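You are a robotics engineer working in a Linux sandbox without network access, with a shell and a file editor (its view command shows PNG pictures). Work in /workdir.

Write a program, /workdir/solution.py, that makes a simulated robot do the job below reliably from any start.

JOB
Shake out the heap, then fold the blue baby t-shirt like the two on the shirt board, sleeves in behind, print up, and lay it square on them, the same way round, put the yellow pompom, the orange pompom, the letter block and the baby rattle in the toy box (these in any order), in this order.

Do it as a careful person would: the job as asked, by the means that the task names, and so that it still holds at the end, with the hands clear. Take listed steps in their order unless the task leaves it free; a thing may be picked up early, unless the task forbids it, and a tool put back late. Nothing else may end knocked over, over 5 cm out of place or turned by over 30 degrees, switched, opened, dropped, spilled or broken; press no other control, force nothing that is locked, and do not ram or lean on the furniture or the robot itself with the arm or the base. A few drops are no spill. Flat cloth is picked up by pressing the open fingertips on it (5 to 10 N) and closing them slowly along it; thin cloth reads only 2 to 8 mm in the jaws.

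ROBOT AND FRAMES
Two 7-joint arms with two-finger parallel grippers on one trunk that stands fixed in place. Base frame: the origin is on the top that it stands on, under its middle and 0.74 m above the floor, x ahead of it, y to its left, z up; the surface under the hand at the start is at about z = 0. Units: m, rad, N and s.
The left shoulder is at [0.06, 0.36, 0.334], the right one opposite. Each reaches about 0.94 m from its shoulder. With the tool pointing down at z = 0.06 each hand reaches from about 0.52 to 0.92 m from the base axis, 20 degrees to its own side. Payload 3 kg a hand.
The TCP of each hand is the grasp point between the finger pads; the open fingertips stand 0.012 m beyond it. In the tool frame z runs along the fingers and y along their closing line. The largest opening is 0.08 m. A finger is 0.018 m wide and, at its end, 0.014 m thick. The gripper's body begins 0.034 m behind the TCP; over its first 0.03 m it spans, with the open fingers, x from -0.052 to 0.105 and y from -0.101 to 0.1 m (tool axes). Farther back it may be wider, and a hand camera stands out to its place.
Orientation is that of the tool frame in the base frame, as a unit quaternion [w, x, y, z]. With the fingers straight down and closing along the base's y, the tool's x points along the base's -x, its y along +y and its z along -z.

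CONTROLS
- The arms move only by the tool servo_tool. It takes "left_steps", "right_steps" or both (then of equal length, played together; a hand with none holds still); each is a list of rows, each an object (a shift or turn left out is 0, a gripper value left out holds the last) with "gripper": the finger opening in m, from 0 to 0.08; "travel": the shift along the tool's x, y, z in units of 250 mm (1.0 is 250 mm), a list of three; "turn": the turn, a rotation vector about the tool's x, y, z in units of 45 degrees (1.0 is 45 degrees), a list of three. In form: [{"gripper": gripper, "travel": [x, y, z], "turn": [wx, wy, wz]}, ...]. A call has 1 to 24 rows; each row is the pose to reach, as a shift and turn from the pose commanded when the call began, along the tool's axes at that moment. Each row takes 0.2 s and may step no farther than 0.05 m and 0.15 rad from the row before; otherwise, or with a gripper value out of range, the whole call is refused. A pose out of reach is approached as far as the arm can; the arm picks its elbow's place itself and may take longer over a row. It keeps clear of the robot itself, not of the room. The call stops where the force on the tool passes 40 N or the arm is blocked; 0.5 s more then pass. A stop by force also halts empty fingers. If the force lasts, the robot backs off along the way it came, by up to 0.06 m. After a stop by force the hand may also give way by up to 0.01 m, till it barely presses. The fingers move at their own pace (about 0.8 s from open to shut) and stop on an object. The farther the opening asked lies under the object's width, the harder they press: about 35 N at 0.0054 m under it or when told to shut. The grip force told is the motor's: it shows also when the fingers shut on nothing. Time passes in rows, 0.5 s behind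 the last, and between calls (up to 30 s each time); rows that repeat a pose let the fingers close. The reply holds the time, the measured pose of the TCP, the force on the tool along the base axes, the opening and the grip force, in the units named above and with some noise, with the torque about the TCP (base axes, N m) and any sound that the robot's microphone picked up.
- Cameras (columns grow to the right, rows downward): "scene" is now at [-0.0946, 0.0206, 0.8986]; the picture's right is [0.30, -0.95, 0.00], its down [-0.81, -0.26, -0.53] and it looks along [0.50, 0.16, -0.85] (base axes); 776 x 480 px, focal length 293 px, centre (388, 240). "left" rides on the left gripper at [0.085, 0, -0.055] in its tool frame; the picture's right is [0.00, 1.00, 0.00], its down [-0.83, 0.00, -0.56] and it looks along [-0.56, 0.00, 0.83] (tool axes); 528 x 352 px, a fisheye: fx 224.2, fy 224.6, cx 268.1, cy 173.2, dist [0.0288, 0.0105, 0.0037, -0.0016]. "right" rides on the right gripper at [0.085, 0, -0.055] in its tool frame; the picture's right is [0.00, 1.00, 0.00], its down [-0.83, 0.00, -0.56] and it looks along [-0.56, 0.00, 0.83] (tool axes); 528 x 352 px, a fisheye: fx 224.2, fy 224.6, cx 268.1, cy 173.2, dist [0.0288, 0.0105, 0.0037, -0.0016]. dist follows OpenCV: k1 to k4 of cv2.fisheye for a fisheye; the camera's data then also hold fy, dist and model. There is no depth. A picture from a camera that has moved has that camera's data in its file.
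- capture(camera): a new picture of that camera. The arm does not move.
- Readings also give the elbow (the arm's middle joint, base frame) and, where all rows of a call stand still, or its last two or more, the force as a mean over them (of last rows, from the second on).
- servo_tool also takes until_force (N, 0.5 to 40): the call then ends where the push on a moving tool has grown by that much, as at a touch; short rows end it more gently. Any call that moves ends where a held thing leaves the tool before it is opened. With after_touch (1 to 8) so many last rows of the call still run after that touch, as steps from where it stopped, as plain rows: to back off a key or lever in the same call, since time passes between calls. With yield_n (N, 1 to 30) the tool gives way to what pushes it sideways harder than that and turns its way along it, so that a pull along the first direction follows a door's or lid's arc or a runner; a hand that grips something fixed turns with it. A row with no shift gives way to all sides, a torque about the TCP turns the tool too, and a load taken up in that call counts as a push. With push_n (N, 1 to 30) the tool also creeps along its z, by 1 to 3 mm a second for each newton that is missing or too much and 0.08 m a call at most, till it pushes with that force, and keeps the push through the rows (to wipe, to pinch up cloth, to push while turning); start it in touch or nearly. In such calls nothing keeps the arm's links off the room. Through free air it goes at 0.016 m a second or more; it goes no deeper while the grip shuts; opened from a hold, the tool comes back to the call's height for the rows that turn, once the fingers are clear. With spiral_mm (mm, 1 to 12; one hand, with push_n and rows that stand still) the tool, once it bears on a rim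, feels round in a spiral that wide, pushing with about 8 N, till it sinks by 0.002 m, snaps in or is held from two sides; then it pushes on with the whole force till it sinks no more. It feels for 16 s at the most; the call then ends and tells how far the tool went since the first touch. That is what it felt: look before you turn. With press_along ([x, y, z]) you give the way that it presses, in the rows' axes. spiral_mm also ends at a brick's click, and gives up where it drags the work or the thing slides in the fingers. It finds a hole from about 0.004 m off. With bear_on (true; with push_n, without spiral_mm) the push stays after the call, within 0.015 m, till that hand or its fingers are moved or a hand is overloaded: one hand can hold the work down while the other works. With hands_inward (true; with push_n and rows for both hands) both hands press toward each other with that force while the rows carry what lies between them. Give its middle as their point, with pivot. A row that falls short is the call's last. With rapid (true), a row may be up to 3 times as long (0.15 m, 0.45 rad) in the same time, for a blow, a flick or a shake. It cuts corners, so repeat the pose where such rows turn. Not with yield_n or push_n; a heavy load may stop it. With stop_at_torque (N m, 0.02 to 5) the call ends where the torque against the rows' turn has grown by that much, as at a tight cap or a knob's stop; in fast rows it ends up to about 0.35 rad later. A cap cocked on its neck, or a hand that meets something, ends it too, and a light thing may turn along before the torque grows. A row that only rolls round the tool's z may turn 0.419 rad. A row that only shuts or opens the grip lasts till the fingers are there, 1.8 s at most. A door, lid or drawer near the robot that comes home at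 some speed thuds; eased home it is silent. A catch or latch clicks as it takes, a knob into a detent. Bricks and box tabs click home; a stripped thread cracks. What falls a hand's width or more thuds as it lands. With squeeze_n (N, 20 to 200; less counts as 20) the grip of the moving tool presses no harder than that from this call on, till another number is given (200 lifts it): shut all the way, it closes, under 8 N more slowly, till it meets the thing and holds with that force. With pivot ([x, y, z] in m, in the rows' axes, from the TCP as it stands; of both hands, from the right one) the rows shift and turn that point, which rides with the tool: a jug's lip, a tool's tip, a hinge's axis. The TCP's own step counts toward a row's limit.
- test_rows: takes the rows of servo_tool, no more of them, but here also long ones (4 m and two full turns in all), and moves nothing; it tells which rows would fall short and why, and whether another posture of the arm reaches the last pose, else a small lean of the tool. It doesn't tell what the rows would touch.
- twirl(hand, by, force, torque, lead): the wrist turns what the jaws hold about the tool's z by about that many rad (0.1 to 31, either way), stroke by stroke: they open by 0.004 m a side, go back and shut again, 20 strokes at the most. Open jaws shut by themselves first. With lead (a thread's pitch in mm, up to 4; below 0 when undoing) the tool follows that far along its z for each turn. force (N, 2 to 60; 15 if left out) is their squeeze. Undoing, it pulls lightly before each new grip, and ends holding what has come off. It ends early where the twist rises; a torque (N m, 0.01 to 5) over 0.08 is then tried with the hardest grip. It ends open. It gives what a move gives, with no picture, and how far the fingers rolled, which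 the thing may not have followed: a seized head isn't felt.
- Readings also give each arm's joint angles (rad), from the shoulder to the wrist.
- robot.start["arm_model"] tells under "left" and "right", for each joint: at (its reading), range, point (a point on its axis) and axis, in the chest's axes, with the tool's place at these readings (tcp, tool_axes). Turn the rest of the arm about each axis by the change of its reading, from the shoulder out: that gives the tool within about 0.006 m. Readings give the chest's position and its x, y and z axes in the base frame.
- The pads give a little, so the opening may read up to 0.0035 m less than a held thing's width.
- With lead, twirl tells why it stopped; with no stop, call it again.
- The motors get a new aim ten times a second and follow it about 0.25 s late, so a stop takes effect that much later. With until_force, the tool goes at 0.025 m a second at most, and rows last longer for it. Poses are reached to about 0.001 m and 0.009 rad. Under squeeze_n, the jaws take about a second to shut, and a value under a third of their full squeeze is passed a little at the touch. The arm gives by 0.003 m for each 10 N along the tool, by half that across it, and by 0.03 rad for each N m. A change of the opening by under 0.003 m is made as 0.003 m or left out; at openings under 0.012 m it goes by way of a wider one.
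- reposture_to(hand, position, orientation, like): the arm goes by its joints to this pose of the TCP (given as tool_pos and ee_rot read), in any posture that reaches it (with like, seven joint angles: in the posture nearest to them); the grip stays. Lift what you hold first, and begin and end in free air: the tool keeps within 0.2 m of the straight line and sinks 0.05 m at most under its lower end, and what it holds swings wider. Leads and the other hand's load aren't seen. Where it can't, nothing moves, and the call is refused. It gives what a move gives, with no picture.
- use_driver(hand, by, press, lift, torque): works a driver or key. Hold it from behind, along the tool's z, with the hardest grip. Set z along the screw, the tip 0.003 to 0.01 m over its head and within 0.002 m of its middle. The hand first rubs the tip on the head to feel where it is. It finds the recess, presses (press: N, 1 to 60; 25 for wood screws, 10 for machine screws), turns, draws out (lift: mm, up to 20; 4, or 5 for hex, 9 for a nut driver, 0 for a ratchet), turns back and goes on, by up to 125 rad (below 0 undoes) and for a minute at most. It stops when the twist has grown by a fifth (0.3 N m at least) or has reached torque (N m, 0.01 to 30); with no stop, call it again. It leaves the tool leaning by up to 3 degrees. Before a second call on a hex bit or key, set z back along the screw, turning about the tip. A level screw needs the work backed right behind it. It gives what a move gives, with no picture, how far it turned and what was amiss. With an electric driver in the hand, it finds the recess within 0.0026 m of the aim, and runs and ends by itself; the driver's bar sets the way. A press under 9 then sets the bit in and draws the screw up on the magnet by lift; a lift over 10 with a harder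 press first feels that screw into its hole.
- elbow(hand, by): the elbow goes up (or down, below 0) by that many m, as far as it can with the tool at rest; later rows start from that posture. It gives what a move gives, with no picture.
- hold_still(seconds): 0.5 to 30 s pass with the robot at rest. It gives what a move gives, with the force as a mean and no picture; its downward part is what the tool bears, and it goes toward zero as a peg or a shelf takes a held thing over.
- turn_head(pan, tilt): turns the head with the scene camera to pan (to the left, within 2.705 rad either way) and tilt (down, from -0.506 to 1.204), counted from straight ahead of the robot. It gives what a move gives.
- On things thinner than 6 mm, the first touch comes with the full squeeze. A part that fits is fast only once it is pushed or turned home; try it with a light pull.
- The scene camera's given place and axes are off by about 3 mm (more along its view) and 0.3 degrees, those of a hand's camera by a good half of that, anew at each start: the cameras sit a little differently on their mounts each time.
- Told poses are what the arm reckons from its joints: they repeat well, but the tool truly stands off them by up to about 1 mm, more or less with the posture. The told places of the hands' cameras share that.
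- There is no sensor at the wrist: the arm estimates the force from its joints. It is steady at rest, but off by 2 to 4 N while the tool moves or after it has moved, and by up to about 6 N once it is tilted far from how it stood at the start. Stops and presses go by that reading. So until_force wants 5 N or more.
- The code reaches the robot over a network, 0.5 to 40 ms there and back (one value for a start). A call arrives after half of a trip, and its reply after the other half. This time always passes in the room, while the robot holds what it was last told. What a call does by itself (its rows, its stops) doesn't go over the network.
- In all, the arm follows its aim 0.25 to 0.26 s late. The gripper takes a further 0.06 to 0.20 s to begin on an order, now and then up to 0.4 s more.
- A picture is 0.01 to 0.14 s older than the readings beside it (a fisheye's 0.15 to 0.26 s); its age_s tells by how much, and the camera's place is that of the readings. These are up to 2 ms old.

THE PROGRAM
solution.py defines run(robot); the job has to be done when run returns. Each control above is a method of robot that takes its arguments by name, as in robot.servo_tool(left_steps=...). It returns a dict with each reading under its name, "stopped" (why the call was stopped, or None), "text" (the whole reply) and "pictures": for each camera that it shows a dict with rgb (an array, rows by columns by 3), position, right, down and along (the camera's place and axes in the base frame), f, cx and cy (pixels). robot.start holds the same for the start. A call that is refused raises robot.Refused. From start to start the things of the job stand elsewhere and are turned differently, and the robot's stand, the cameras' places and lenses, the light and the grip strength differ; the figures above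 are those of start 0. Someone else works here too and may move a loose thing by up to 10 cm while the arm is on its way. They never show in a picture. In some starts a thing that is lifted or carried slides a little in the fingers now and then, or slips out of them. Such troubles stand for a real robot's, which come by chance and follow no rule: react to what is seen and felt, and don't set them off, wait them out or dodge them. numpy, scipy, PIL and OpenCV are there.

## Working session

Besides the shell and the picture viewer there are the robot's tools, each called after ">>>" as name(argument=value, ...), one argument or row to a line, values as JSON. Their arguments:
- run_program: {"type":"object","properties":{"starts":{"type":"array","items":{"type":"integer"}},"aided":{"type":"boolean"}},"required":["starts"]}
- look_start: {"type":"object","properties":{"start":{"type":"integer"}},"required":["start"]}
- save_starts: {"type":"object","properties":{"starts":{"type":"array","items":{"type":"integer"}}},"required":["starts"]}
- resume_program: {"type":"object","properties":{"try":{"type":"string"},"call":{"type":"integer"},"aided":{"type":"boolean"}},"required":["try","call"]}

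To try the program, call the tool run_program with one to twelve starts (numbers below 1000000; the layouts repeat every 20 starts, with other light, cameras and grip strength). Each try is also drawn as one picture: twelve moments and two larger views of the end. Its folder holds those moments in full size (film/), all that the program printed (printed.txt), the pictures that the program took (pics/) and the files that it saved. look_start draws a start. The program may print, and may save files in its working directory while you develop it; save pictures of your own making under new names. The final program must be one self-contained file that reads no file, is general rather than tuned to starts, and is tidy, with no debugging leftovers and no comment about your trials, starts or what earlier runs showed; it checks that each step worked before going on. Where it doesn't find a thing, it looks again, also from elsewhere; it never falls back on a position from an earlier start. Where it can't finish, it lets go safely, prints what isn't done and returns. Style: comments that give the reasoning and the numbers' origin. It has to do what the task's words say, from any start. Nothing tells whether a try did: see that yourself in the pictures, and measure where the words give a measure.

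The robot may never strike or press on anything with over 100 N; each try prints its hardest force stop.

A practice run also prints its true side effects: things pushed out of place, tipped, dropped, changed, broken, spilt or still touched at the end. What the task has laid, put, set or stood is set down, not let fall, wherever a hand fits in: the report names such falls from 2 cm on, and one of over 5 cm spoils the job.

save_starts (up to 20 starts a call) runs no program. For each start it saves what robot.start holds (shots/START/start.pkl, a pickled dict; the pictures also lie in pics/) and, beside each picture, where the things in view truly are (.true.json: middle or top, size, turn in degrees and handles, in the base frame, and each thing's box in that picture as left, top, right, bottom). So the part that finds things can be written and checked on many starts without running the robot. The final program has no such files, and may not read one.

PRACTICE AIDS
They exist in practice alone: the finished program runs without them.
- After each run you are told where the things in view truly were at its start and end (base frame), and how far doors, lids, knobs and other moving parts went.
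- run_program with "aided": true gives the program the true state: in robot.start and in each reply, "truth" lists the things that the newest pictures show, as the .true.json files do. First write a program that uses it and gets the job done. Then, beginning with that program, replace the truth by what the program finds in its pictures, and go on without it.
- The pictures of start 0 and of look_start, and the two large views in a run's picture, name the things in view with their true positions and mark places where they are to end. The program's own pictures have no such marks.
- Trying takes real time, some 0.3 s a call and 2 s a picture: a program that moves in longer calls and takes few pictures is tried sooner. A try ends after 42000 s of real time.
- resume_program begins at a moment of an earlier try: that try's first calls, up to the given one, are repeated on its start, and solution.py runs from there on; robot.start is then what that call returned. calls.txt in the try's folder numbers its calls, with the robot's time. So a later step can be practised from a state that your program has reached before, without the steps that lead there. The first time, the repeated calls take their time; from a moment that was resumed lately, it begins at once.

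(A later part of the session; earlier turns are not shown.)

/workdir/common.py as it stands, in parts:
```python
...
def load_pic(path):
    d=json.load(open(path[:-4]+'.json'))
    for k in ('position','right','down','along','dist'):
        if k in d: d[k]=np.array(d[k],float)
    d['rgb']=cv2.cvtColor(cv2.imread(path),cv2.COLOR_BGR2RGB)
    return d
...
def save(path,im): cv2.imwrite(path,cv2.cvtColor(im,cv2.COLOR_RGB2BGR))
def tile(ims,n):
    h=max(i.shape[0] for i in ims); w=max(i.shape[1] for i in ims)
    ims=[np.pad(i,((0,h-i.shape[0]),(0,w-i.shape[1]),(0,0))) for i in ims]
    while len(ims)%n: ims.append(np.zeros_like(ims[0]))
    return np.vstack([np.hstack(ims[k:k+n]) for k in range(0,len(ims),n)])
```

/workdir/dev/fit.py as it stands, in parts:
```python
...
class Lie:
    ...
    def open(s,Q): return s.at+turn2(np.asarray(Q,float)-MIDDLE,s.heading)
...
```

View /tmp/a.png

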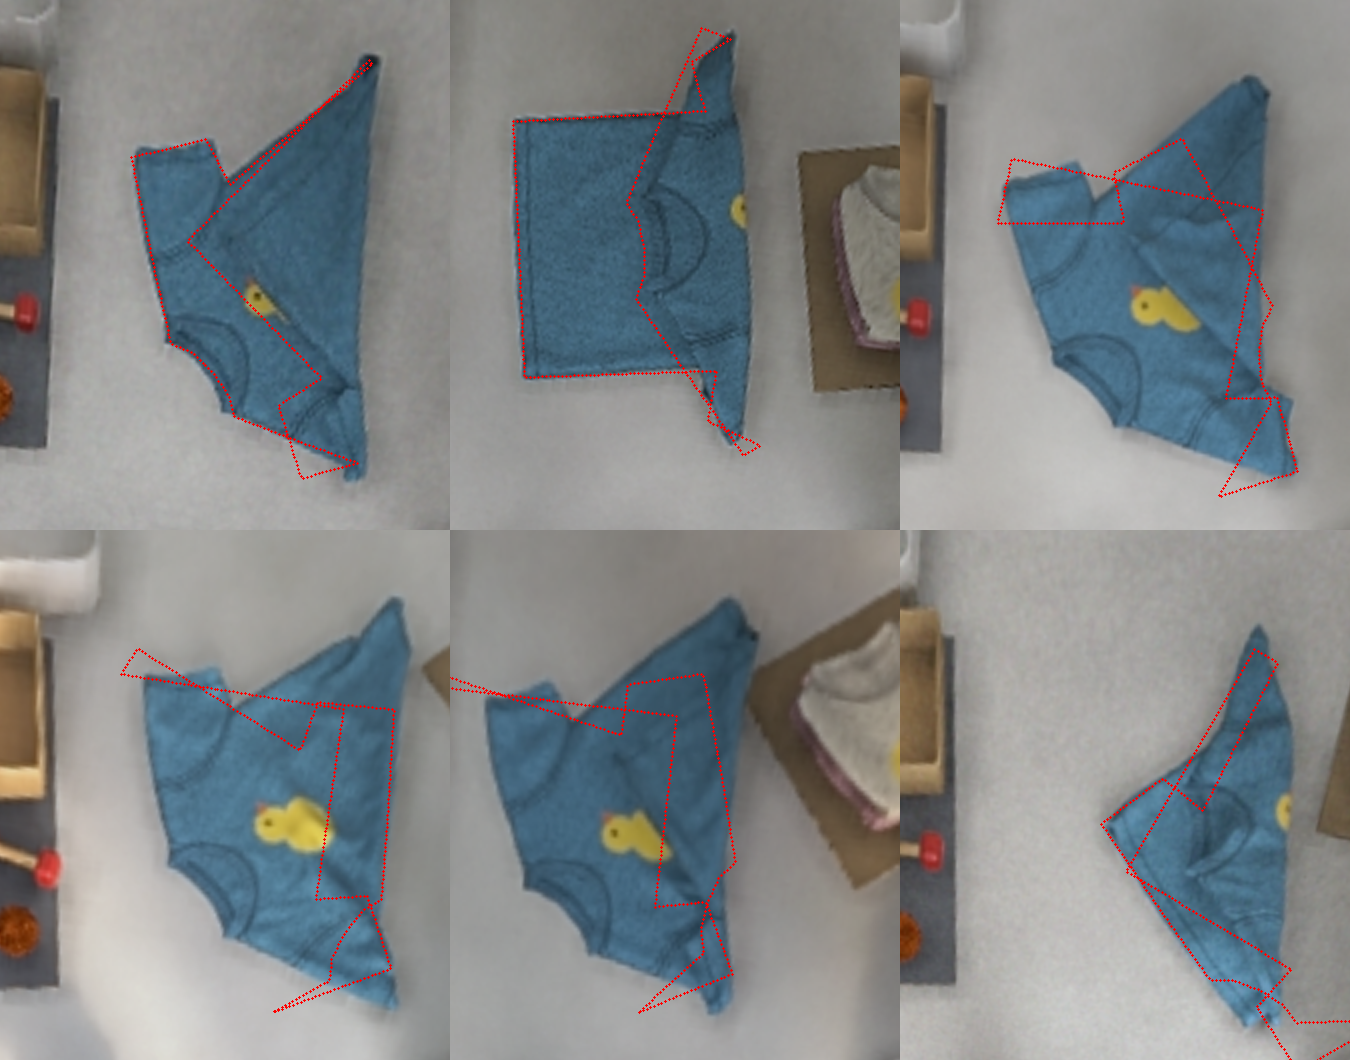

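```bash
cd /workdir; ls; ls dev runs; cat dev/base.py dev/vis0.py
```

```text
common.py
dev
lg.py
ov.py
pics
runs
shots
solution.py
start0
t_fit.py
dev:
base.py
e1.py
e2.py
e3.py
e4.py
fit.py
vis0.py

runs:
002_start0
003_start10
003_start11
003_start12
003_start14
003_start17
003_start18
003_start2
003_start3
003_start5
003_start7
003_start8
003_start9
004_start0
005_start0
005_start17
005_start2
005_start3
005_start7
005_start8
006_start2
007_start3
import time, json
import numpy as np, cv2
from scipy.spatial.transform import Rotation as Rot
HANDS=('left','right')
_LOG=open('log.txt','a')
def note(*a,**k): print(*a,file=_LOG,flush=True)
DOWN=np.diag([-1.,1.,-1.])
def rz(a): return Rot.from_rotvec([0,0,a]).as_matrix()
def rot(v): return Rot.from_rotvec(v).as_matrix()
def down(yaw=0.): return rz(yaw)@DOWN
def frame(z,x):
    z=np.array(z,float); z/=np.linalg.norm(z); x=np.array(x,float); x=x-z*(x@z); x/=np.linalg.norm(x)
    return np.stack([x,np.cross(z,x),z],1)
class Rig:
    def __init__(s,robot):
        s.r=robot; s.last=robot.start; s.t0=time.time()
    def pose(s,h):
        q=s.last[h+'_ee_rot']
        return np.array(s.last[h+'_tool_pos'],float),Rot.from_quat([q[1],q[2],q[3],q[0]]).as_matrix()
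    def call(s,name,**kw):
        r=getattr(s.r,name)(**kw)
        if 'left_tool_pos' in r: s.last=r
        return r
    def log(s,*a):
        l=s.last
        note(f"[{time.time()-s.t0:6.0f}s t={l['t']:.1f}]",*a,'|',' '.join(f"{h[0]}:{np.round(l[h+'_tool_pos'],3).tolist()} F{np.round(l[h+'_force'],1).tolist()} w{l[h+'_gripper_width']:.4f} g{l[h+'_grip_force']:.0f}" for h in HANDS),l['stopped'] or '',flush=True)
    def rows(s,h,poses):
        p0,R0=s.pose(h); out=[]
        for p,R,g in poses:
            row={'travel':(R0.T@(np.array(p)-p0)/0.25).tolist(),'turn':(Rot.from_matrix(R0.T@R).as_rotvec()/(np.pi/4)).tolist()}
            if g is not None: row['gripper']=float(g)
            out.append(row)
        return out
    def play(s,paths,**kw):
        n=len(next(iter(paths.values())))
        for k in range(0,n,24):
            r=s.call('servo_tool',**{h+'_steps':s.rows(h,P[k:k+24]) for h,P in paths.items()},**kw)
            if r['stopped']: break
        return r
    def move(s,step=0.045,turn=0.135,hold=0,kw={},**goals):
        """goals: hand=(p,R,g) or list of these"""
        goals={h:(g if isinstance(g,list) else [g]) for h,g in goals.items()}
        cur={h:s.pose(h) for h in goals}; paths={h:[] for h in goals}
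        for k in range(len(next(iter(goals.values())))):
            n=1; seg={}
            for h in goals:
                p,R,g=goals[h][k]; p0,R0=cur[h]
                p=p0 if p is None else np.array(p,float); R=R0 if R is None else R
                w=Rot.from_matrix(R@R0.T).as_rotvec()
                n=max(n,int(np.ceil(np.linalg.norm(p-p0)/step)),int(np.ceil(np.linalg.norm(w)/turn)))
                seg[h]=(p0,R0,p,w,g); cur[h]=(p,R)
            for h,(p0,R0,p,w,g) in seg.items():
                paths[h]+=[(p0+(p-p0)*i/n,rot(w*i/n)@R0,g) for i in range(1,n+1)]
        for h in paths: paths[h]+=[paths[h][-1]]*hold
        return s.play(paths,**kw)
    def grip(s,n=1,kw={},**g):
        return s.call('servo_tool',**{h+'_steps':[{'gripper':v}]*n for h,v in g.items()},**kw)
    def look(s,cam='scene'):
        r=s.call('capture',camera=cam)
        for t in r.get('truth',[]) or []:
            if 'blue' in t['name']: note('   truth',cam,json.dumps({k:t[k] for k in ('own_corners','neck','lies_open','top_z') if k in t}))
        return r['pictures'][cam]
def project(p,P):
    P=np.asarray(P,float); d=P-p['position']
    x=d@p['right']; y=d@p['down']; z=d@p['along']
    if p.get('model')=='fisheye':
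        r=np.hypot(x,y); th=np.arctan2(r,z); k=p['dist']; t2=th*th
        td=th*(1+t2*(k[0]+t2*(k[1]+t2*(k[2]+t2*k[3]))))
        s=np.where(th<1.2,td/np.maximum(r,1e-9),1e6)
        return np.stack([p['cx']+p['f']*x*s,p['cy']+p['fy']*y*s],-1)
    z=np.maximum(z,1e-6)
    return np.stack([p['cx']+p['f']*x/z,p['cy']+p['f']*y/z],-1)
X1,Y1,RES=0.80,0.40,0.002
GX,GY=np.meshgrid(X1-RES*np.arange(390),Y1-RES*np.arange(550),indexing='ij')
def ortho(p,z=0.):
    uv=project(p,np.stack([GX,GY,np.full_like(GX,z)],-1)).astype(np.float32)
    rgb=p['rgb'].astype(np.float32); s=rgb[::4,::4].reshape(-1,3)
    s=s[(s.min(1)>60)&(s.max(1)<250)&(s.min(1)>0.62*s.max(1))]
    w=np.median(s/s.mean(1,keepdims=True),axis=0)
    rgb=np.clip(rgb/w,0,255).astype(np.uint8)
    return cv2.remap(rgb,uv[...,0]-0.5,uv[...,1]-0.5,cv2.INTER_LINEAR)
def shirt_mask(im):
    f=cv2.GaussianBlur(im.astype(np.float32),(0,0),0.8)+4
    r,g,b=f[...,0],f[...,1],f[...,2]
    m=((b-r)/(b+r)>0.15)&((g-r)/(g+r)>0.09)
    m=cv2.morphologyEx(m.astype(np.uint8),cv2.MORPH_OPEN,np.ones((3,3)))
    m=cv2.morphologyEx(m,cv2.MORPH_CLOSE,np.ones((5,5)))
    cs,_=cv2.findContours(m,cv2.RETR_EXTERNAL,cv2.CHAIN_APPROX_NONE)
    out=np.zeros_like(m)
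    if cs: cv2.drawContours(out,[max(cs,key=cv2.contourArea)],-1,1,-1)
    return out>0
def pts(m): return np.stack([GX[m],GY[m]],1)
def tip(P,d,inset=0.02):
    """extreme point along d, and a grasp point inside it, and outward direction"""
    t=P[np.argmax(P@d)]
    near=P[np.linalg.norm(P-t,axis=1)<0.045]
    o=t-near.mean(0); o/=np.linalg.norm(o)
    return t-o*inset,o
```

```bash
cd /workdir; cat dev/e4.py dev/fit.py t_fit.py common.py lg.py
```

```text
import os
def near_yaw(a,ref): return ref+(a-ref+np.pi/2)%np.pi-np.pi/2
def pinch(g,h,xy,yaw,op,other={},high=0.09,low=0.035):
    g.move(**{h:[((*xy,high),down(yaw),op),((*xy,low),down(yaw),op)]},**{k:[v,v] for k,v in other.items()}); g.log('above')
    g.move(**{h:((*xy,0.006),down(yaw),op)},step=0.01,kw=dict(until_force=6)); g.log('touch')
    g.look(h)
    g.call('servo_tool',**{h+'_steps':[{'gripper':float(v)} for v in np.linspace(op,0,6)[1:]]},push_n=7); g.log('shut')
    g.look(h)
def shake(g,hands,amp=0.11,n=3):
    paths={}
    for h in hands:
        p,R=g.pose(h); paths[h]=[(p-[0,0,amp],R,None),(p,R,None)]*n+[(p,R,None)]
    g.play(paths,rapid=True); g.log('shaken')
def run(robot):
    S=int(os.getcwd().split('start')[-1]); g=Rig(robot)
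    op={0:0.04,2:0.04,3:0.06,7:0.06,8:0.03,17:0.05}[S]
    T={t['name']:t for t in robot.start['truth']}
    yl=T['toy board']['centre'][1]-0.1; yc=yl-0.18
    g.call('turn_head',pan=-0.15,tilt=1.05)
    c=pts(shirt_mask(ortho(g.look(),0.02))).mean(0)
    parkR=((0.42,-0.45,0.3),down(0),0.08); parkL=((0.35,0.3,0.3),down(-0.5),0.08)
    g.move(left=((c[0]-0.02,c[1]+0.02,0.25),down(-0.3),op),right=parkR); g.log('view')
    P=pts(shirt_mask(ortho(g.look('left'),0.015))); c=P.mean(0)
    Q=P[(P[:,1]<yl-0.07)]; t=Q[np.argmax(np.linalg.norm(Q-c,axis=1))]
    xy,o=tip(P,t-c,0.015); note('grasp',xy,o)
    pinch(g,'left',xy,near_yaw(np.arctan2(o[1],o[0]),-0.6),op,high=0.12,low=0.05)
    g.move(left=[((*xy,0.15),None,None),((0.48,yc,0.50),rot([0,-0.3,0])@down(-0.6),None)]); g.log('lifted')
    g.look(); shake(g,['left']); g.look(); g.look('right')
    g.move(left=[((0.48,yc,0.36),None,None),((0.16,yc,0.04),down(-0.6),None)]); g.log('laid')
    P=pts(shirt_mask(ortho(g.look(),0.01)))
    g.grip(left=0.05)
    xy,o=tip(P,np.array([1,0.]))
    g.move(left=[((0.16,yc,0.15),None,None),parkL],right=[((0.45,-0.35,0.3),down(0),op),((xy[0],xy[1],0.2),down(0),op)]); g.log('view')
    g.look()
    P=pts(shirt_mask(ortho(g.look('right'),0.008)))
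    xy,o=tip(P,np.array([1,0.])); note('grasp',xy,o)
    pinch(g,'right',xy,near_yaw(np.arctan2(o[1],o[0]),0.3),op)
    g.move(right=[((xy[0]-0.05,xy[1],0.15),None,None),((0.27,yc,0.56),down(0.3),None)]); g.log('lifted')
    g.look(); shake(g,['right']); g.look(); g.look('left')
    g.move(right=[((0.22,yc,0.44),None,None),((0.64,yc,0.05),down(0),None)]); g.log('laid')
    P=pts(shirt_mask(ortho(g.look(),0.01)))
    xy,o=tip(P,np.array([-1,0.]))
    g.move(left=((xy[0]+0.06,xy[1],0.2),down(-0.3),op)); g.log('view')
    P=pts(shirt_mask(ortho(g.look('left'),0.008)))
    xy,o=tip(P,np.array([-1,0.])); note('grasp',xy,o)
    pinch(g,'left',xy,near_yaw(np.arctan2(o[1],o[0]),-0.6),op)
    d=np.linalg.norm(g.pose('left')[0]-g.pose('right')[0]); note('apart',d)
    y0=yl-0.03
    g.move(left=[((*xy,0.1),None,None),((0.42-d/2+0.01,y0,0.36),down(0),None)],right=[((0.63,yc,0.12),None,None),((0.42+d/2-0.01,y0,0.36),down(0),None)]); g.log('both up')
    g.look()
    p=g.pose('left')[0]
    g.move(left=(p-[0.07,0,0],None,None),step=0.01,kw=dict(until_force=5)); g.log('stretched')
    p=g.pose('left')[0]
    g.move(left=(p+[0.008,0,0],None,None))
    shake(g,HANDS,0.08,2); g.look()
    pl=g.pose('left')[0]; pr=g.pose('right')[0]
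    g.move(left=[((pl[0],y0,0.27),None,None),((pl[0],y0-0.27,0.035),None,None)],right=[((pr[0],y0,0.27),None,None),((pr[0],y0-0.27,0.035),None,None)]); g.log('laid')
    g.look()
    g.grip(left=0.05,right=0.05)
    g.move(left=[((pl[0],y0-0.27,0.15),None,None),parkL],right=[((pr[0],y0-0.27,0.15),None,None),((0.45,y0-0.2,0.36),down(0),0.08)]); g.log('view')
    g.look('right'); g.look()
from scipy.optimize import least_squares
from scipy.ndimage import map_coordinates
# shirt frame: a along the shirt from hem (0) to collar, b across
HALF=np.array([(0,0),(0,0.128),(0.192,0.130),(0.181,0.180),(0.249,0.215),(0.304,0.117),(0.341,0.048),(0.331,0.028),(0.328,0)])
OUTLINE=np.vstack([HALF,HALF[-2:0:-1]*[1,-1]])
MIDDLE=np.array([0.17,0.]); DUCK=np.array([0.215,0.])
def resample(poly,step):
    q=np.vstack([poly,poly[:1]]); s=np.r_[0,np.cumsum(np.linalg.norm(np.diff(q,axis=0),axis=1))]
    t=np.arange(0,s[-1],step)
    return np.stack([np.interp(t,s,q[:,0]),np.interp(t,s,q[:,1])],1)
class Field:
    """signed distance to a mask, negative inside"""
    def __init__(s,mask,origin,step):
        m=mask.astype(np.uint8); s.origin=np.array(origin); s.step=step
        d=cv2.distanceTransform(1-m,cv2.DIST_L2,5)-cv2.distanceTransform(m,cv2.DIST_L2,5)
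        s.d=(d-0.5*np.sign(d))*abs(step)
    def __call__(s,P):
        ij=(P-s.origin)/s.step
        return map_coordinates(s.d,[ij[...,0],ij[...,1]],order=1,mode='nearest')
    def rough(s,P):
        ij=((P-s.origin.astype(np.float32))*np.float32(1/s.step)+np.float32(0.5)).astype(np.int32)
        return s.d[np.clip(ij[...,0],0,s.d.shape[0]-1),np.clip(ij[...,1],0,s.d.shape[1]-1)]
def poly_field(poly):
    m=np.zeros((600,600),np.uint8); o=np.array([-0.13,-0.3])
    cv2.fillPoly(m,[np.round((poly-o)[:,::-1]/0.001*16).astype(np.int32)],1,shift=4)
    return Field(m,o,0.001)
PATTERN=poly_field(OUTLINE)
def unit(a): return np.stack([np.cos(a),np.sin(a)],-1)
def turn2(P,a):
    c,s=np.cos(a),np.sin(a)
    return np.stack([c*P[...,0]-s*P[...,1],s*P[...,0]+c*P[...,1]],-1)
def contour(mask,step):
    cs,_=cv2.findContours(mask.astype(np.uint8),cv2.RETR_EXTERNAL,cv2.CHAIN_APPROX_NONE)
    c=max(cs,key=len)[:,0]
    return resample(np.stack([X1-RES*c[:,1],Y1-RES*c[:,0]],1),step)
class Lie:
    """pattern at (x,y,heading), whatever lies past the crease (normal angle, offset) is turned back"""
    def __init__(s,v):
        s.v=np.array(v,float); s.at=s.v[:2]; s.heading=s.v[2]; s.folded=len(v)>3
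        s.n,s.off=(unit(s.v[3]),s.v[4]) if s.folded else (np.array([1.,0]),9.)
    def past(s,P): return P@s.n-s.off
    def mirror(s,P): return P-2*s.past(P)[...,None]*s.n
    def open(s,Q): return s.at+turn2(np.asarray(Q,float)-MIDDLE,s.heading)
    def place(s,Q):
        P=s.open(Q); return P-2*np.maximum(s.past(P),0)[...,None]*s.n
    def own(s,P): return turn2(P-s.at,-s.heading)+MIDDLE
    def outside(s,P):
        d=PATTERN(s.own(P))
        return np.maximum(np.minimum(d,PATTERN(s.own(s.mirror(P)))),s.past(P)) if s.folded else d
def fit_lie(mask,duck,flat_only=False):
    seen=Field(mask,(X1,Y1),-RES); rim=contour(mask,0.008); edge=resample(OUTLINE,0.012); centre=pts(mask).mean(0)
    duck=duck[::max(1,len(duck)//8)]
    def misses(v):
        l=Lie(v); r=[l.outside(rim),np.maximum(seen(l.place(edge)),0)]
        if len(duck):
            d=np.minimum(*(np.linalg.norm(l.own(P)-DUCK,axis=1) for P in (duck,l.mirror(duck))))
            r.append(np.maximum(d-0.05,0))
        return np.concatenate(r)
    def polish(v):
        r=least_squares(misses,v,loss='cauchy',f_scale=0.004,x_scale=[.01,.01,.05,.05,.01][:len(v)],diff_step=None,max_nfev=25)
        l=Lie(r.x); l.cost=float(np.sqrt(np.mean(np.minimum(np.abs(r.fun),0.02)**2))); return l
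    angles=np.radians(np.arange(0,360,7.5))
    seeds=[(*centre,a) for a in angles]
    seeds.sort(key=lambda v:np.minimum(np.abs(misses(v)),0.03).mean())
    flat=min((polish(v) for v in seeds[:3]),key=lambda l:l.cost)
    if flat_only: return flat,flat
    hull=cv2.approxPolyDP(cv2.convexHull(rim.astype(np.float32)),0.008,True)[:,0]
    sides=sorted(zip(hull,np.roll(hull,-1,0)),key=lambda e:-np.linalg.norm(e[0]-e[1]))[:4]
    found=[]
    for a,b in sides:
        t=(b-a)/np.linalg.norm(b-a); n=np.array([t[1],-t[0]]); n*=np.sign((a-centre)@n); off=float(a@n)
        if np.mean(seen(np.linspace(a,b,20))<0.01)<0.7: continue
        R=rim[rim@n<off-0.012][::3]; R=np.stack([R,R-2*(R@n-off)[:,None]*n]).astype(np.float32)
        foot=centre+(off-centre@n)*n
        C=np.array([foot+i*t-j*n for i in np.arange(-.09,.091,.015) for j in np.arange(0,.166,.015)],np.float32)
        best=[]
        for h in angles:
            E=C[:,None]+turn2(edge[::3]-MIDDLE,h).astype(np.float32); E=E-2*np.maximum(E@n-off,0)[...,None]*n
            own=(turn2(R,-h)[None]-(turn2(C,-h)-MIDDLE)[:,None,None]).astype(np.float32)
            c=np.clip(seen.rough(E),0,0.03).mean(1)+np.minimum(np.abs(PATTERN.rough(own).min(1)),0.03).mean(1)
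            best.append((c.min(),(*C[c.argmin()],h,np.arctan2(n[1],n[0]),off)))
        found+=[b for k,b in enumerate(best) if b[0]<=min(best[k-1][0],best[(k+1)%len(best)][0])]
    found.sort(key=lambda b:b[0])
    fits=sorted([polish(v) for _,v in found[:6]]+[flat],key=lambda l:l.cost)
    return flat,fits
def duck_points(im,mask):
    f=im.astype(np.float32)+4
    return pts(mask&(f[...,0]>1.6*f[...,2])&(f[...,1]>1.4*f[...,2]))
import os,glob,sys; os.chdir('/tmp')
for f in ('base','vis0','fit'): exec(open(f'/workdir/dev/{f}.py').read())
sys.path.insert(0,'/workdir'); import common as C
ims=[]
for s in [0,2,3,7,8,17]:
    f=sorted(glob.glob(f'/workdir/runs/005_start{s}/pics/*scene.png'))[-1]
    im=ortho(C.load_pic(f),0.004); m=shirt_mask(im); t=time.time()
    flat,fits=fit_lie(m,duck_points(im,m)); print(s,round(time.time()-t,2),round(flat.cost,4),[(round(l.cost,4),int(np.degrees(l.heading))%360) for l in fits])
    im=cv2.resize(im,None,fx=2,fy=2,interpolation=cv2.INTER_CUBIC); l=fits[0]
    P=l.place(resample(OUTLINE,0.004))
    for x,y in P: cv2.circle(im,(int((Y1-y)/RES*2+1),int((X1-x)/RES*2+1)),1,(255,0,0),-1)
    ims.append(im[150:680,280:730])
C.save('/tmp/a.png',C.tile(ims,3))
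import numpy as np, cv2, json, pickle
def load_pic(path):
    d=json.load(open(path[:-4]+'.json'))
    for k in ('position','right','down','along','dist'):
        if k in d: d[k]=np.array(d[k],float)
    d['rgb']=cv2.cvtColor(cv2.imread(path),cv2.COLOR_BGR2RGB)
    return d
def project(p,P):
    P=np.asarray(P,float); d=P-p['position']
    x=d@p['right']; y=d@p['down']; z=d@p['along']
    if p.get('model')=='fisheye':
        r=np.hypot(x,y); th=np.arctan2(r,z); k=p['dist']; t2=th*th
        td=th*(1+t2*(k[0]+t2*(k[1]+t2*(k[2]+t2*k[3]))))
        s=td/np.maximum(r,1e-9)
        return np.stack([p['cx']+p['f']*x*s,p['cy']+p['fy']*y*s],-1)
    z=np.maximum(z,1e-6)
    return np.stack([p['cx']+p['f']*x/z,p['cy']+p['f']*y/z],-1)
def ortho(p,x0,x1,y0,y1,z=0,res=0.001):
    xs=np.arange(x1,x0,-res); ys=np.arange(y1,y0,-res)
    X,Y=np.meshgrid(xs,ys,indexing='ij')
    uv=project(p,np.stack([X,Y,np.full_like(X,z)],-1)).astype(np.float32)
    return cv2.remap(p['rgb'],uv[...,0]-0.5,uv[...,1]-0.5,cv2.INTER_CUBIC)
def grid(im,x1,y1,res,step=0.1):
    im=im.copy();H,W=im.shape[:2]
    for x in np.arange(-1,1.5,step):
        r=int(round((x1-x)/res))
        if 0<=r<H: cv2.line(im,(0,r),(8,r),(255,0,0),1); cv2.putText(im,f'{x:.2f}',(9,r+4),0,0.35,(255,0,0),1)
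    for y in np.arange(-1,1,step):
        c=int(round((y1-y)/res))
        if 0<=c<W: cv2.line(im,(c,0),(c,8),(255,0,0),1); cv2.putText(im,f'{y:.2f}',(c-14,19),0,0.35,(255,0,0),1)
    return im
def save(path,im): cv2.imwrite(path,cv2.cvtColor(im,cv2.COLOR_RGB2BGR))
def tile(ims,n):
    h=max(i.shape[0] for i in ims); w=max(i.shape[1] for i in ims)
    ims=[np.pad(i,((0,h-i.shape[0]),(0,w-i.shape[1]),(0,0))) for i in ims]
    while len(ims)%n: ims.append(np.zeros_like(ims[0]))
    return np.vstack([np.hstack(ims[k:k+n]) for k in range(0,len(ims),n)])
import sys,re
for l in open(sys.argv[1]):
    l=l.rstrip()
    if 'truth' in l:
        m=re.search(r'own_corners": (\[\[.*?\]\]).*lies_open": ([\d.]+)',l)
        if '-t' in sys.argv and m: print('      ',m.group(1).replace(' ',''),m.group(2))
        continue
    l=re.sub(r' +',' ',l).replace(', ',',').replace('0.','.')
    print(l[:int(sys.argv[2]) if len(sys.argv)>2 else 170])
```

```bash
cd /workdir; python t_fit.py; python lg.py runs/005_start3/log.txt 200 -t | head -80
```

```text
0 0.4 0.0155 [(0.0043, 224), (0.0043, 130), (0.0095, 277), (0.0106, 327), (0.0111, 347), (0.0112, 8), (0.0155, 55)]
2 0.29 0.0157 [(0.0063, 272), (0.01, 62), (0.0103, 124), (0.0103, 124), (0.0117, 201), (0.0119, 271), (0.0157, 273)]
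3 0.34 0.0149 [(0.011, 168), (0.0111, 133), (0.0118, 26), (0.0119, 181), (0.0121, 291), (0.0123, 314), (0.0149, 198)]
7 0.32 0.0147 [(0.0117, 171), (0.0117, 126), (0.0119, 284), (0.012, 17), (0.0121, 255), (0.0127, 305), (0.0147, 190)]
8 0.36 0.015 [(0.0114, 172), (0.0115, 241), (0.0116, 87), (0.0118, 263), (0.0118, 294), (0.0119, 17), (0.015, 48)]
17 0.33 0.0164 [(0.0106, 239), (0.0106, 153), (0.0124, 156), (0.0124, 259), (0.013, 14), (0.0131, 96), (0.0164, 79)]
       [[0.431,-0.057,0.001],[0.494,-0.032,0.002],[0.523,-0.051,0.001],[0.384,-0.138,0.002]] 0.22
[ 15s t=5.1] view | l:[.419,-.065,.25] F[.9,1.0,-.9] w.0600 g0 r:[.42,-.448,.3] F[-1.5,-.6,2.5] w.0800 g0
       [[0.431,-0.057,0.001],[0.494,-0.032,0.002],[0.523,-0.051,0.001],[0.384,-0.138,0.002]] 0.22
grasp [ .43267064 -.1617457 ] [-.31137595 -.95028681]
[ 34s t=8.5] above | l:[.432,-.162,.05] F[.1,.4,-.1] w.0600 g0 r:[.42,-.448,.3] F[-1.5,-.6,2.4] w.0800 g0
[ 106s t=1.8] touch | l:[.433,-.161,.016] F[.2,-.3,.5] w.0600 g1 r:[.42,-.448,.3] F[-1.6,-.5,2.5] w.0800 g0 stopped in row 5 (left hand): the force on the tool changed by as much as was asked; the com
       [[0.431,-0.057,0.001],[0.494,-0.032,0.002],[0.523,-0.051,0.001],[0.385,-0.137,0.001]] 0.22
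[ 392s t=18.2] shut | l:[.433,-.162,.015] F[-.7,.5,7.4] w.0067 g13 r:[.42,-.448,.3] F[-1.6,-.5,2.4] w.0800 g0
       [[0.431,-0.057,0.001],[0.494,-0.032,0.002],[0.523,-0.051,0.001],[0.41,-0.148,0.001]] 0.2
[ 523s t=22.1] lifted | l:[.478,-.095,.496] F[.0,.3,-.5] w.0061 g11 r:[.42,-.448,.3] F[-1.5,-.7,2.5] w.0800 g0
       [[0.485,-0.021,0.304],[0.425,-0.146,0.205],[0.406,-0.064,0.229],[0.488,-0.089,0.44]] 0.14
[ 582s t=24.0] shaken | l:[.479,-.095,.497] F[-.1,.7,-.8] w.0061 g12 r:[.42,-.448,.3] F[-.9,-.9,1.3] w.0800 g0
       [[0.469,-0.038,0.292],[0.43,-0.149,0.198],[0.408,-0.064,0.221],[0.486,-0.087,0.439]] 0.13
       [[0.468,-0.039,0.292],[0.431,-0.148,0.198],[0.406,-0.064,0.221],[0.487,-0.086,0.439]] 0.13
[ 718s t=28.4] laid | l:[.159,-.094,.041] F[1.6,.1,-.9] w.0061 g11 r:[.42,-.448,.3] F[-1.0,-.8,1.2] w.0800 g0
       [[0.294,-0.033,0.007],[0.356,-0.158,0.002],[0.303,-0.073,0.004],[0.175,-0.089,0.027]] 0.31
[ 789s t=34.1] view | l:[.35,.299,.3] F[.8,-.5,-.7] w.0800 g0 r:[.164,-.06,.2] F[.4,-.7,1.9] w.0600 g0
       [[0.294,-0.032,0.007],[0.356,-0.158,0.002],[0.303,-0.073,0.004],[0.167,-0.094,0.035]] 0.36
       [[0.294,-0.032,0.007],[0.356,-0.158,0.002],[0.303,-0.073,0.004],[0.167,-0.094,0.035]] 0.36
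grasp [ .35637179 -.18016161] [ .98141067 -.19191949]
[ 797s t=36.4] above | l:[.35,.299,.3] F[.8,-.8,-.8] w.0800 g0 r:[.356,-.182,.035] F[-.9,1.6,1.8] w.0600 g0
[ 821s t=38.2] touch | l:[.35,.299,.3] F[1.1,-.5,-1.1] w.0800 g0 r:[.357,-.18,.013] F[-.5,.5,2.1] w.0600 g0 stopped in row 3 (right hand): the force on the tool changed by as much as was asked; the co
       [[0.294,-0.032,0.007],[0.356,-0.158,0.002],[0.303,-0.073,0.004],[0.167,-0.094,0.035]] 0.36
[ 940s t=45.7] shut | l:[.35,.299,.3] F[1.0,-.5,-1.0] w.0800 g0 r:[.356,-.179,.013] F[-1.3,-.6,6.8] w.0029 g6
       [[0.294,-0.032,0.007],[0.345,-0.176,0.002],[0.303,-0.073,0.004],[0.167,-0.094,0.036]] 0.36
[ 990s t=49.1] lifted | l:[.35,.299,.3] F[.6,.4,-.1] w.0800 g0 r:[.271,-.095,.558] F[-.7,-2.2,1.5] w.0029 g6
       [[0.226,0.014,0.406],[0.261,-0.098,0.547],[0.28,-0.04,0.291],[0.224,-0.069,0.195]] 0.15
[ 1022s t=51.1] shaken | l:[.35,.299,.3] F[.7,.2,-.9] w.0800 g0 r:[.271,-.095,.558] F[.0,.5,-.1] w.0030 g6
       [[0.141,-0.083,0.4],[0.261,-0.098,0.546],[0.232,-0.048,0.284],[0.214,-0.115,0.186]] 0.14
       [[0.141,-0.083,0.4],[0.261,-0.098,0.546],[0.233,-0.048,0.284],[0.214,-0.115,0.186]] 0.14
[ 1081s t=54.9] laid | l:[.35,.299,.3] F[1.4,.5,-.6] w.0800 g0 r:[.639,-.095,.05] F[-.3,-.3,2.5] w.0029 g6
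       [[0.466,-0.015,0.01],[0.629,-0.095,0.038],[0.36,-0.04,0.006],[0.275,-0.127,0.013]] 0.37
[ 1133s t=58.2] view | l:[.353,-.128,.202] F[.8,.0,-.3] w.0600 g0 r:[.641,-.096,.05] F[.4,.3,1.1] w.0029 g6
       [[0.467,-0.015,0.01],[0.63,-0.095,0.039],[0.36,-0.04,0.006],[0.277,-0.129,0.01]] 0.38
grasp [ .29396009 -.13073715] [-.99800451 -.06314264]
[ 1160s t=6.0] above | l:[.293,-.131,.034] F[2.0,1.0,-.1] w.0600 g0 r:[.641,-.096,.05] F[.4,.3,1.2] w.0029 g6
[ 1190s t=61.8] touch | l:[.295,-.132,.012] F[1.6,1.6,.6] w.0598 g0 r:[.641,-.096,.05] F[.4,.3,1.2] w.0029 g6 stopped in row 3 (left hand): the force on the tool changed by as much as was asked; the c
       [[0.467,-0.015,0.01],[0.63,-0.096,0.039],[0.36,-0.04,0.006],[0.277,-0.129,0.01]] 0.38
[ 1321s t=69.0] shut | l:[.294,-.131,.012] F[-.6,3.3,7.9] w.0037 g8 r:[.641,-.096,.05] F[.4,.2,1.1] w.0029 g6
       [[0.467,-0.015,0.011],[0.631,-0.096,0.039],[0.36,-0.04,0.006],[0.273,-0.131,0.019]] 0.36
apart .3499849425332467
[ 1375s t=72.3] both up | l:[.255,.054,.357] F[.5,1.0,-.9] w.0037 g8 r:[.585,.055,.36] F[.6,-1.7,.5] w.0029 g6
       [[0.463,0.128,0.237],[0.575,0.055,0.349],[0.487,0.084,0.097],[0.234,0.056,0.364]] 0.26
[ 1425s t=75.6] stretched | l:[.185,.054,.357] F[2.1,1.5,-1.0] w.0037 g8 r:[.585,.055,.36] F[.2,-1.8,.5] w.0029 g6
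[ 1475s t=79.4] shaken | l:[.192,.055,.357] F[.2,.3,-1.6] w.0037 g8 r:[.585,.055,.36] F[-.2,-1.1,2.4] w.0029 g6
       [[0.416,0.081,0.24],[0.574,0.053,0.348],[0.464,0.054,0.107],[0.171,0.057,0.365]] 0.2
[ 1520s t=82.7] laid | l:[.191,-.216,.034] F[2.4,.2,-1.3] w.0037 g8 r:[.585,-.216,.035] F[-.3,-.4,.3] w.0029 g6
       [[0.414,-0.099,0.009],[0.574,-0.217,0.024],[0.46,0.026,0.004],[0.17,-0.215,0.042]] 0.64
[ 1553s t=88.0] view | l:[.349,.3,.3] F[1.2,-.5,-.7] w.0798 g0 r:[.449,-.146,.36] F[-.2,-.9,1.3] w.0800 g0
       [[0.412,-0.1,0.009],[0.577,-0.215,0.002],[0.46,0.026,0.004],[0.177,-0.257,0.011]] 0.72
       [[0.412,-0.1,0.009],[0.577,-0.215,0.002],[0.46,0.026,0.004],[0.177,-0.257,0.011]] 0.72
```

View /tmp/a.png

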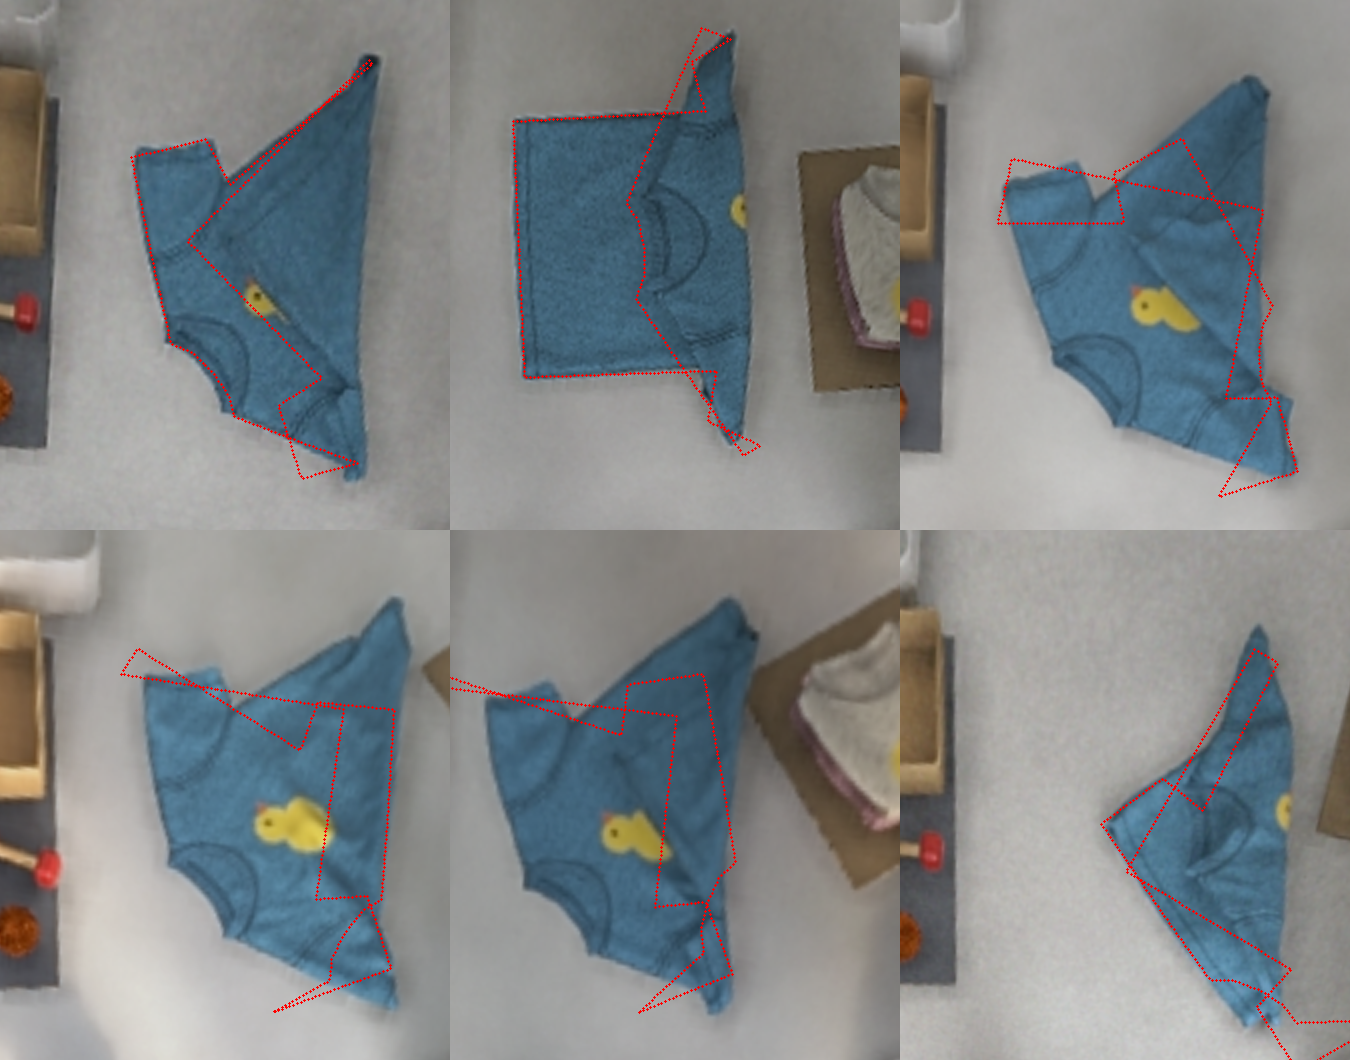

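```bash
cd /workdir; ls runs/003_start2/pics; cat > /tmp/v.py <<'E'
import sys; sys.path.insert(0,'/workdir')
import common as C, glob, numpy as np
ims=[]
for s in [2,3,5,7,8,9]:
    p=C.load_pic(f'/workdir/runs/003_start{s}/pics/003_right.png'); print(p['position'].round(2),p['along'].round(2))
    ims.append(p['rgb'])
for s in [2,8,18]:
    p=C.load_pic(f'/workdir/runs/003_start{s}/pics/006_right.png'); print(p['position'].round(2),p['along'].round(2))
    ims.append(p['rgb'])
C.save('/tmp/a.png',C.tile(ims,3))
E
python /tmp/v.py; python - <<'E'
import json
d=json.load(open('/workdir/shots/8/pics/000_scene.true.json'))
for t in (d if isinstance(d,list) else d.get('truth',d)): print(json.dumps(t)[:330])
E
```

```text
000_left.json
000_left.png
000_right.json
000_right.png
000_scene.json
000_scene.png
003_right.json
003_right.png
004_scene.json
004_scene.png
006_right.json
006_right.png
007_scene.json
007_scene.png
[0.23 0.21 0.28] [ 0.47  0.31 -0.83]
[0.27 0.14 0.28] [ 0.47  0.31 -0.83]
[0.22 0.11 0.28] [ 0.46  0.32 -0.83]
[0.27 0.12 0.27] [ 0.47  0.32 -0.82]
[0.27 0.19 0.28] [ 0.46  0.32 -0.83]
[0.28 0.11 0.27] [ 0.47  0.32 -0.83]
[ 0.33 -0.5   0.33] [ 0.56  0.   -0.83]
[ 0.33 -0.5   0.34] [ 0.56  0.01 -0.83]
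[ 0.34 -0.5   0.33] [ 0.56  0.01 -0.83]
"time_s"
"things"
```

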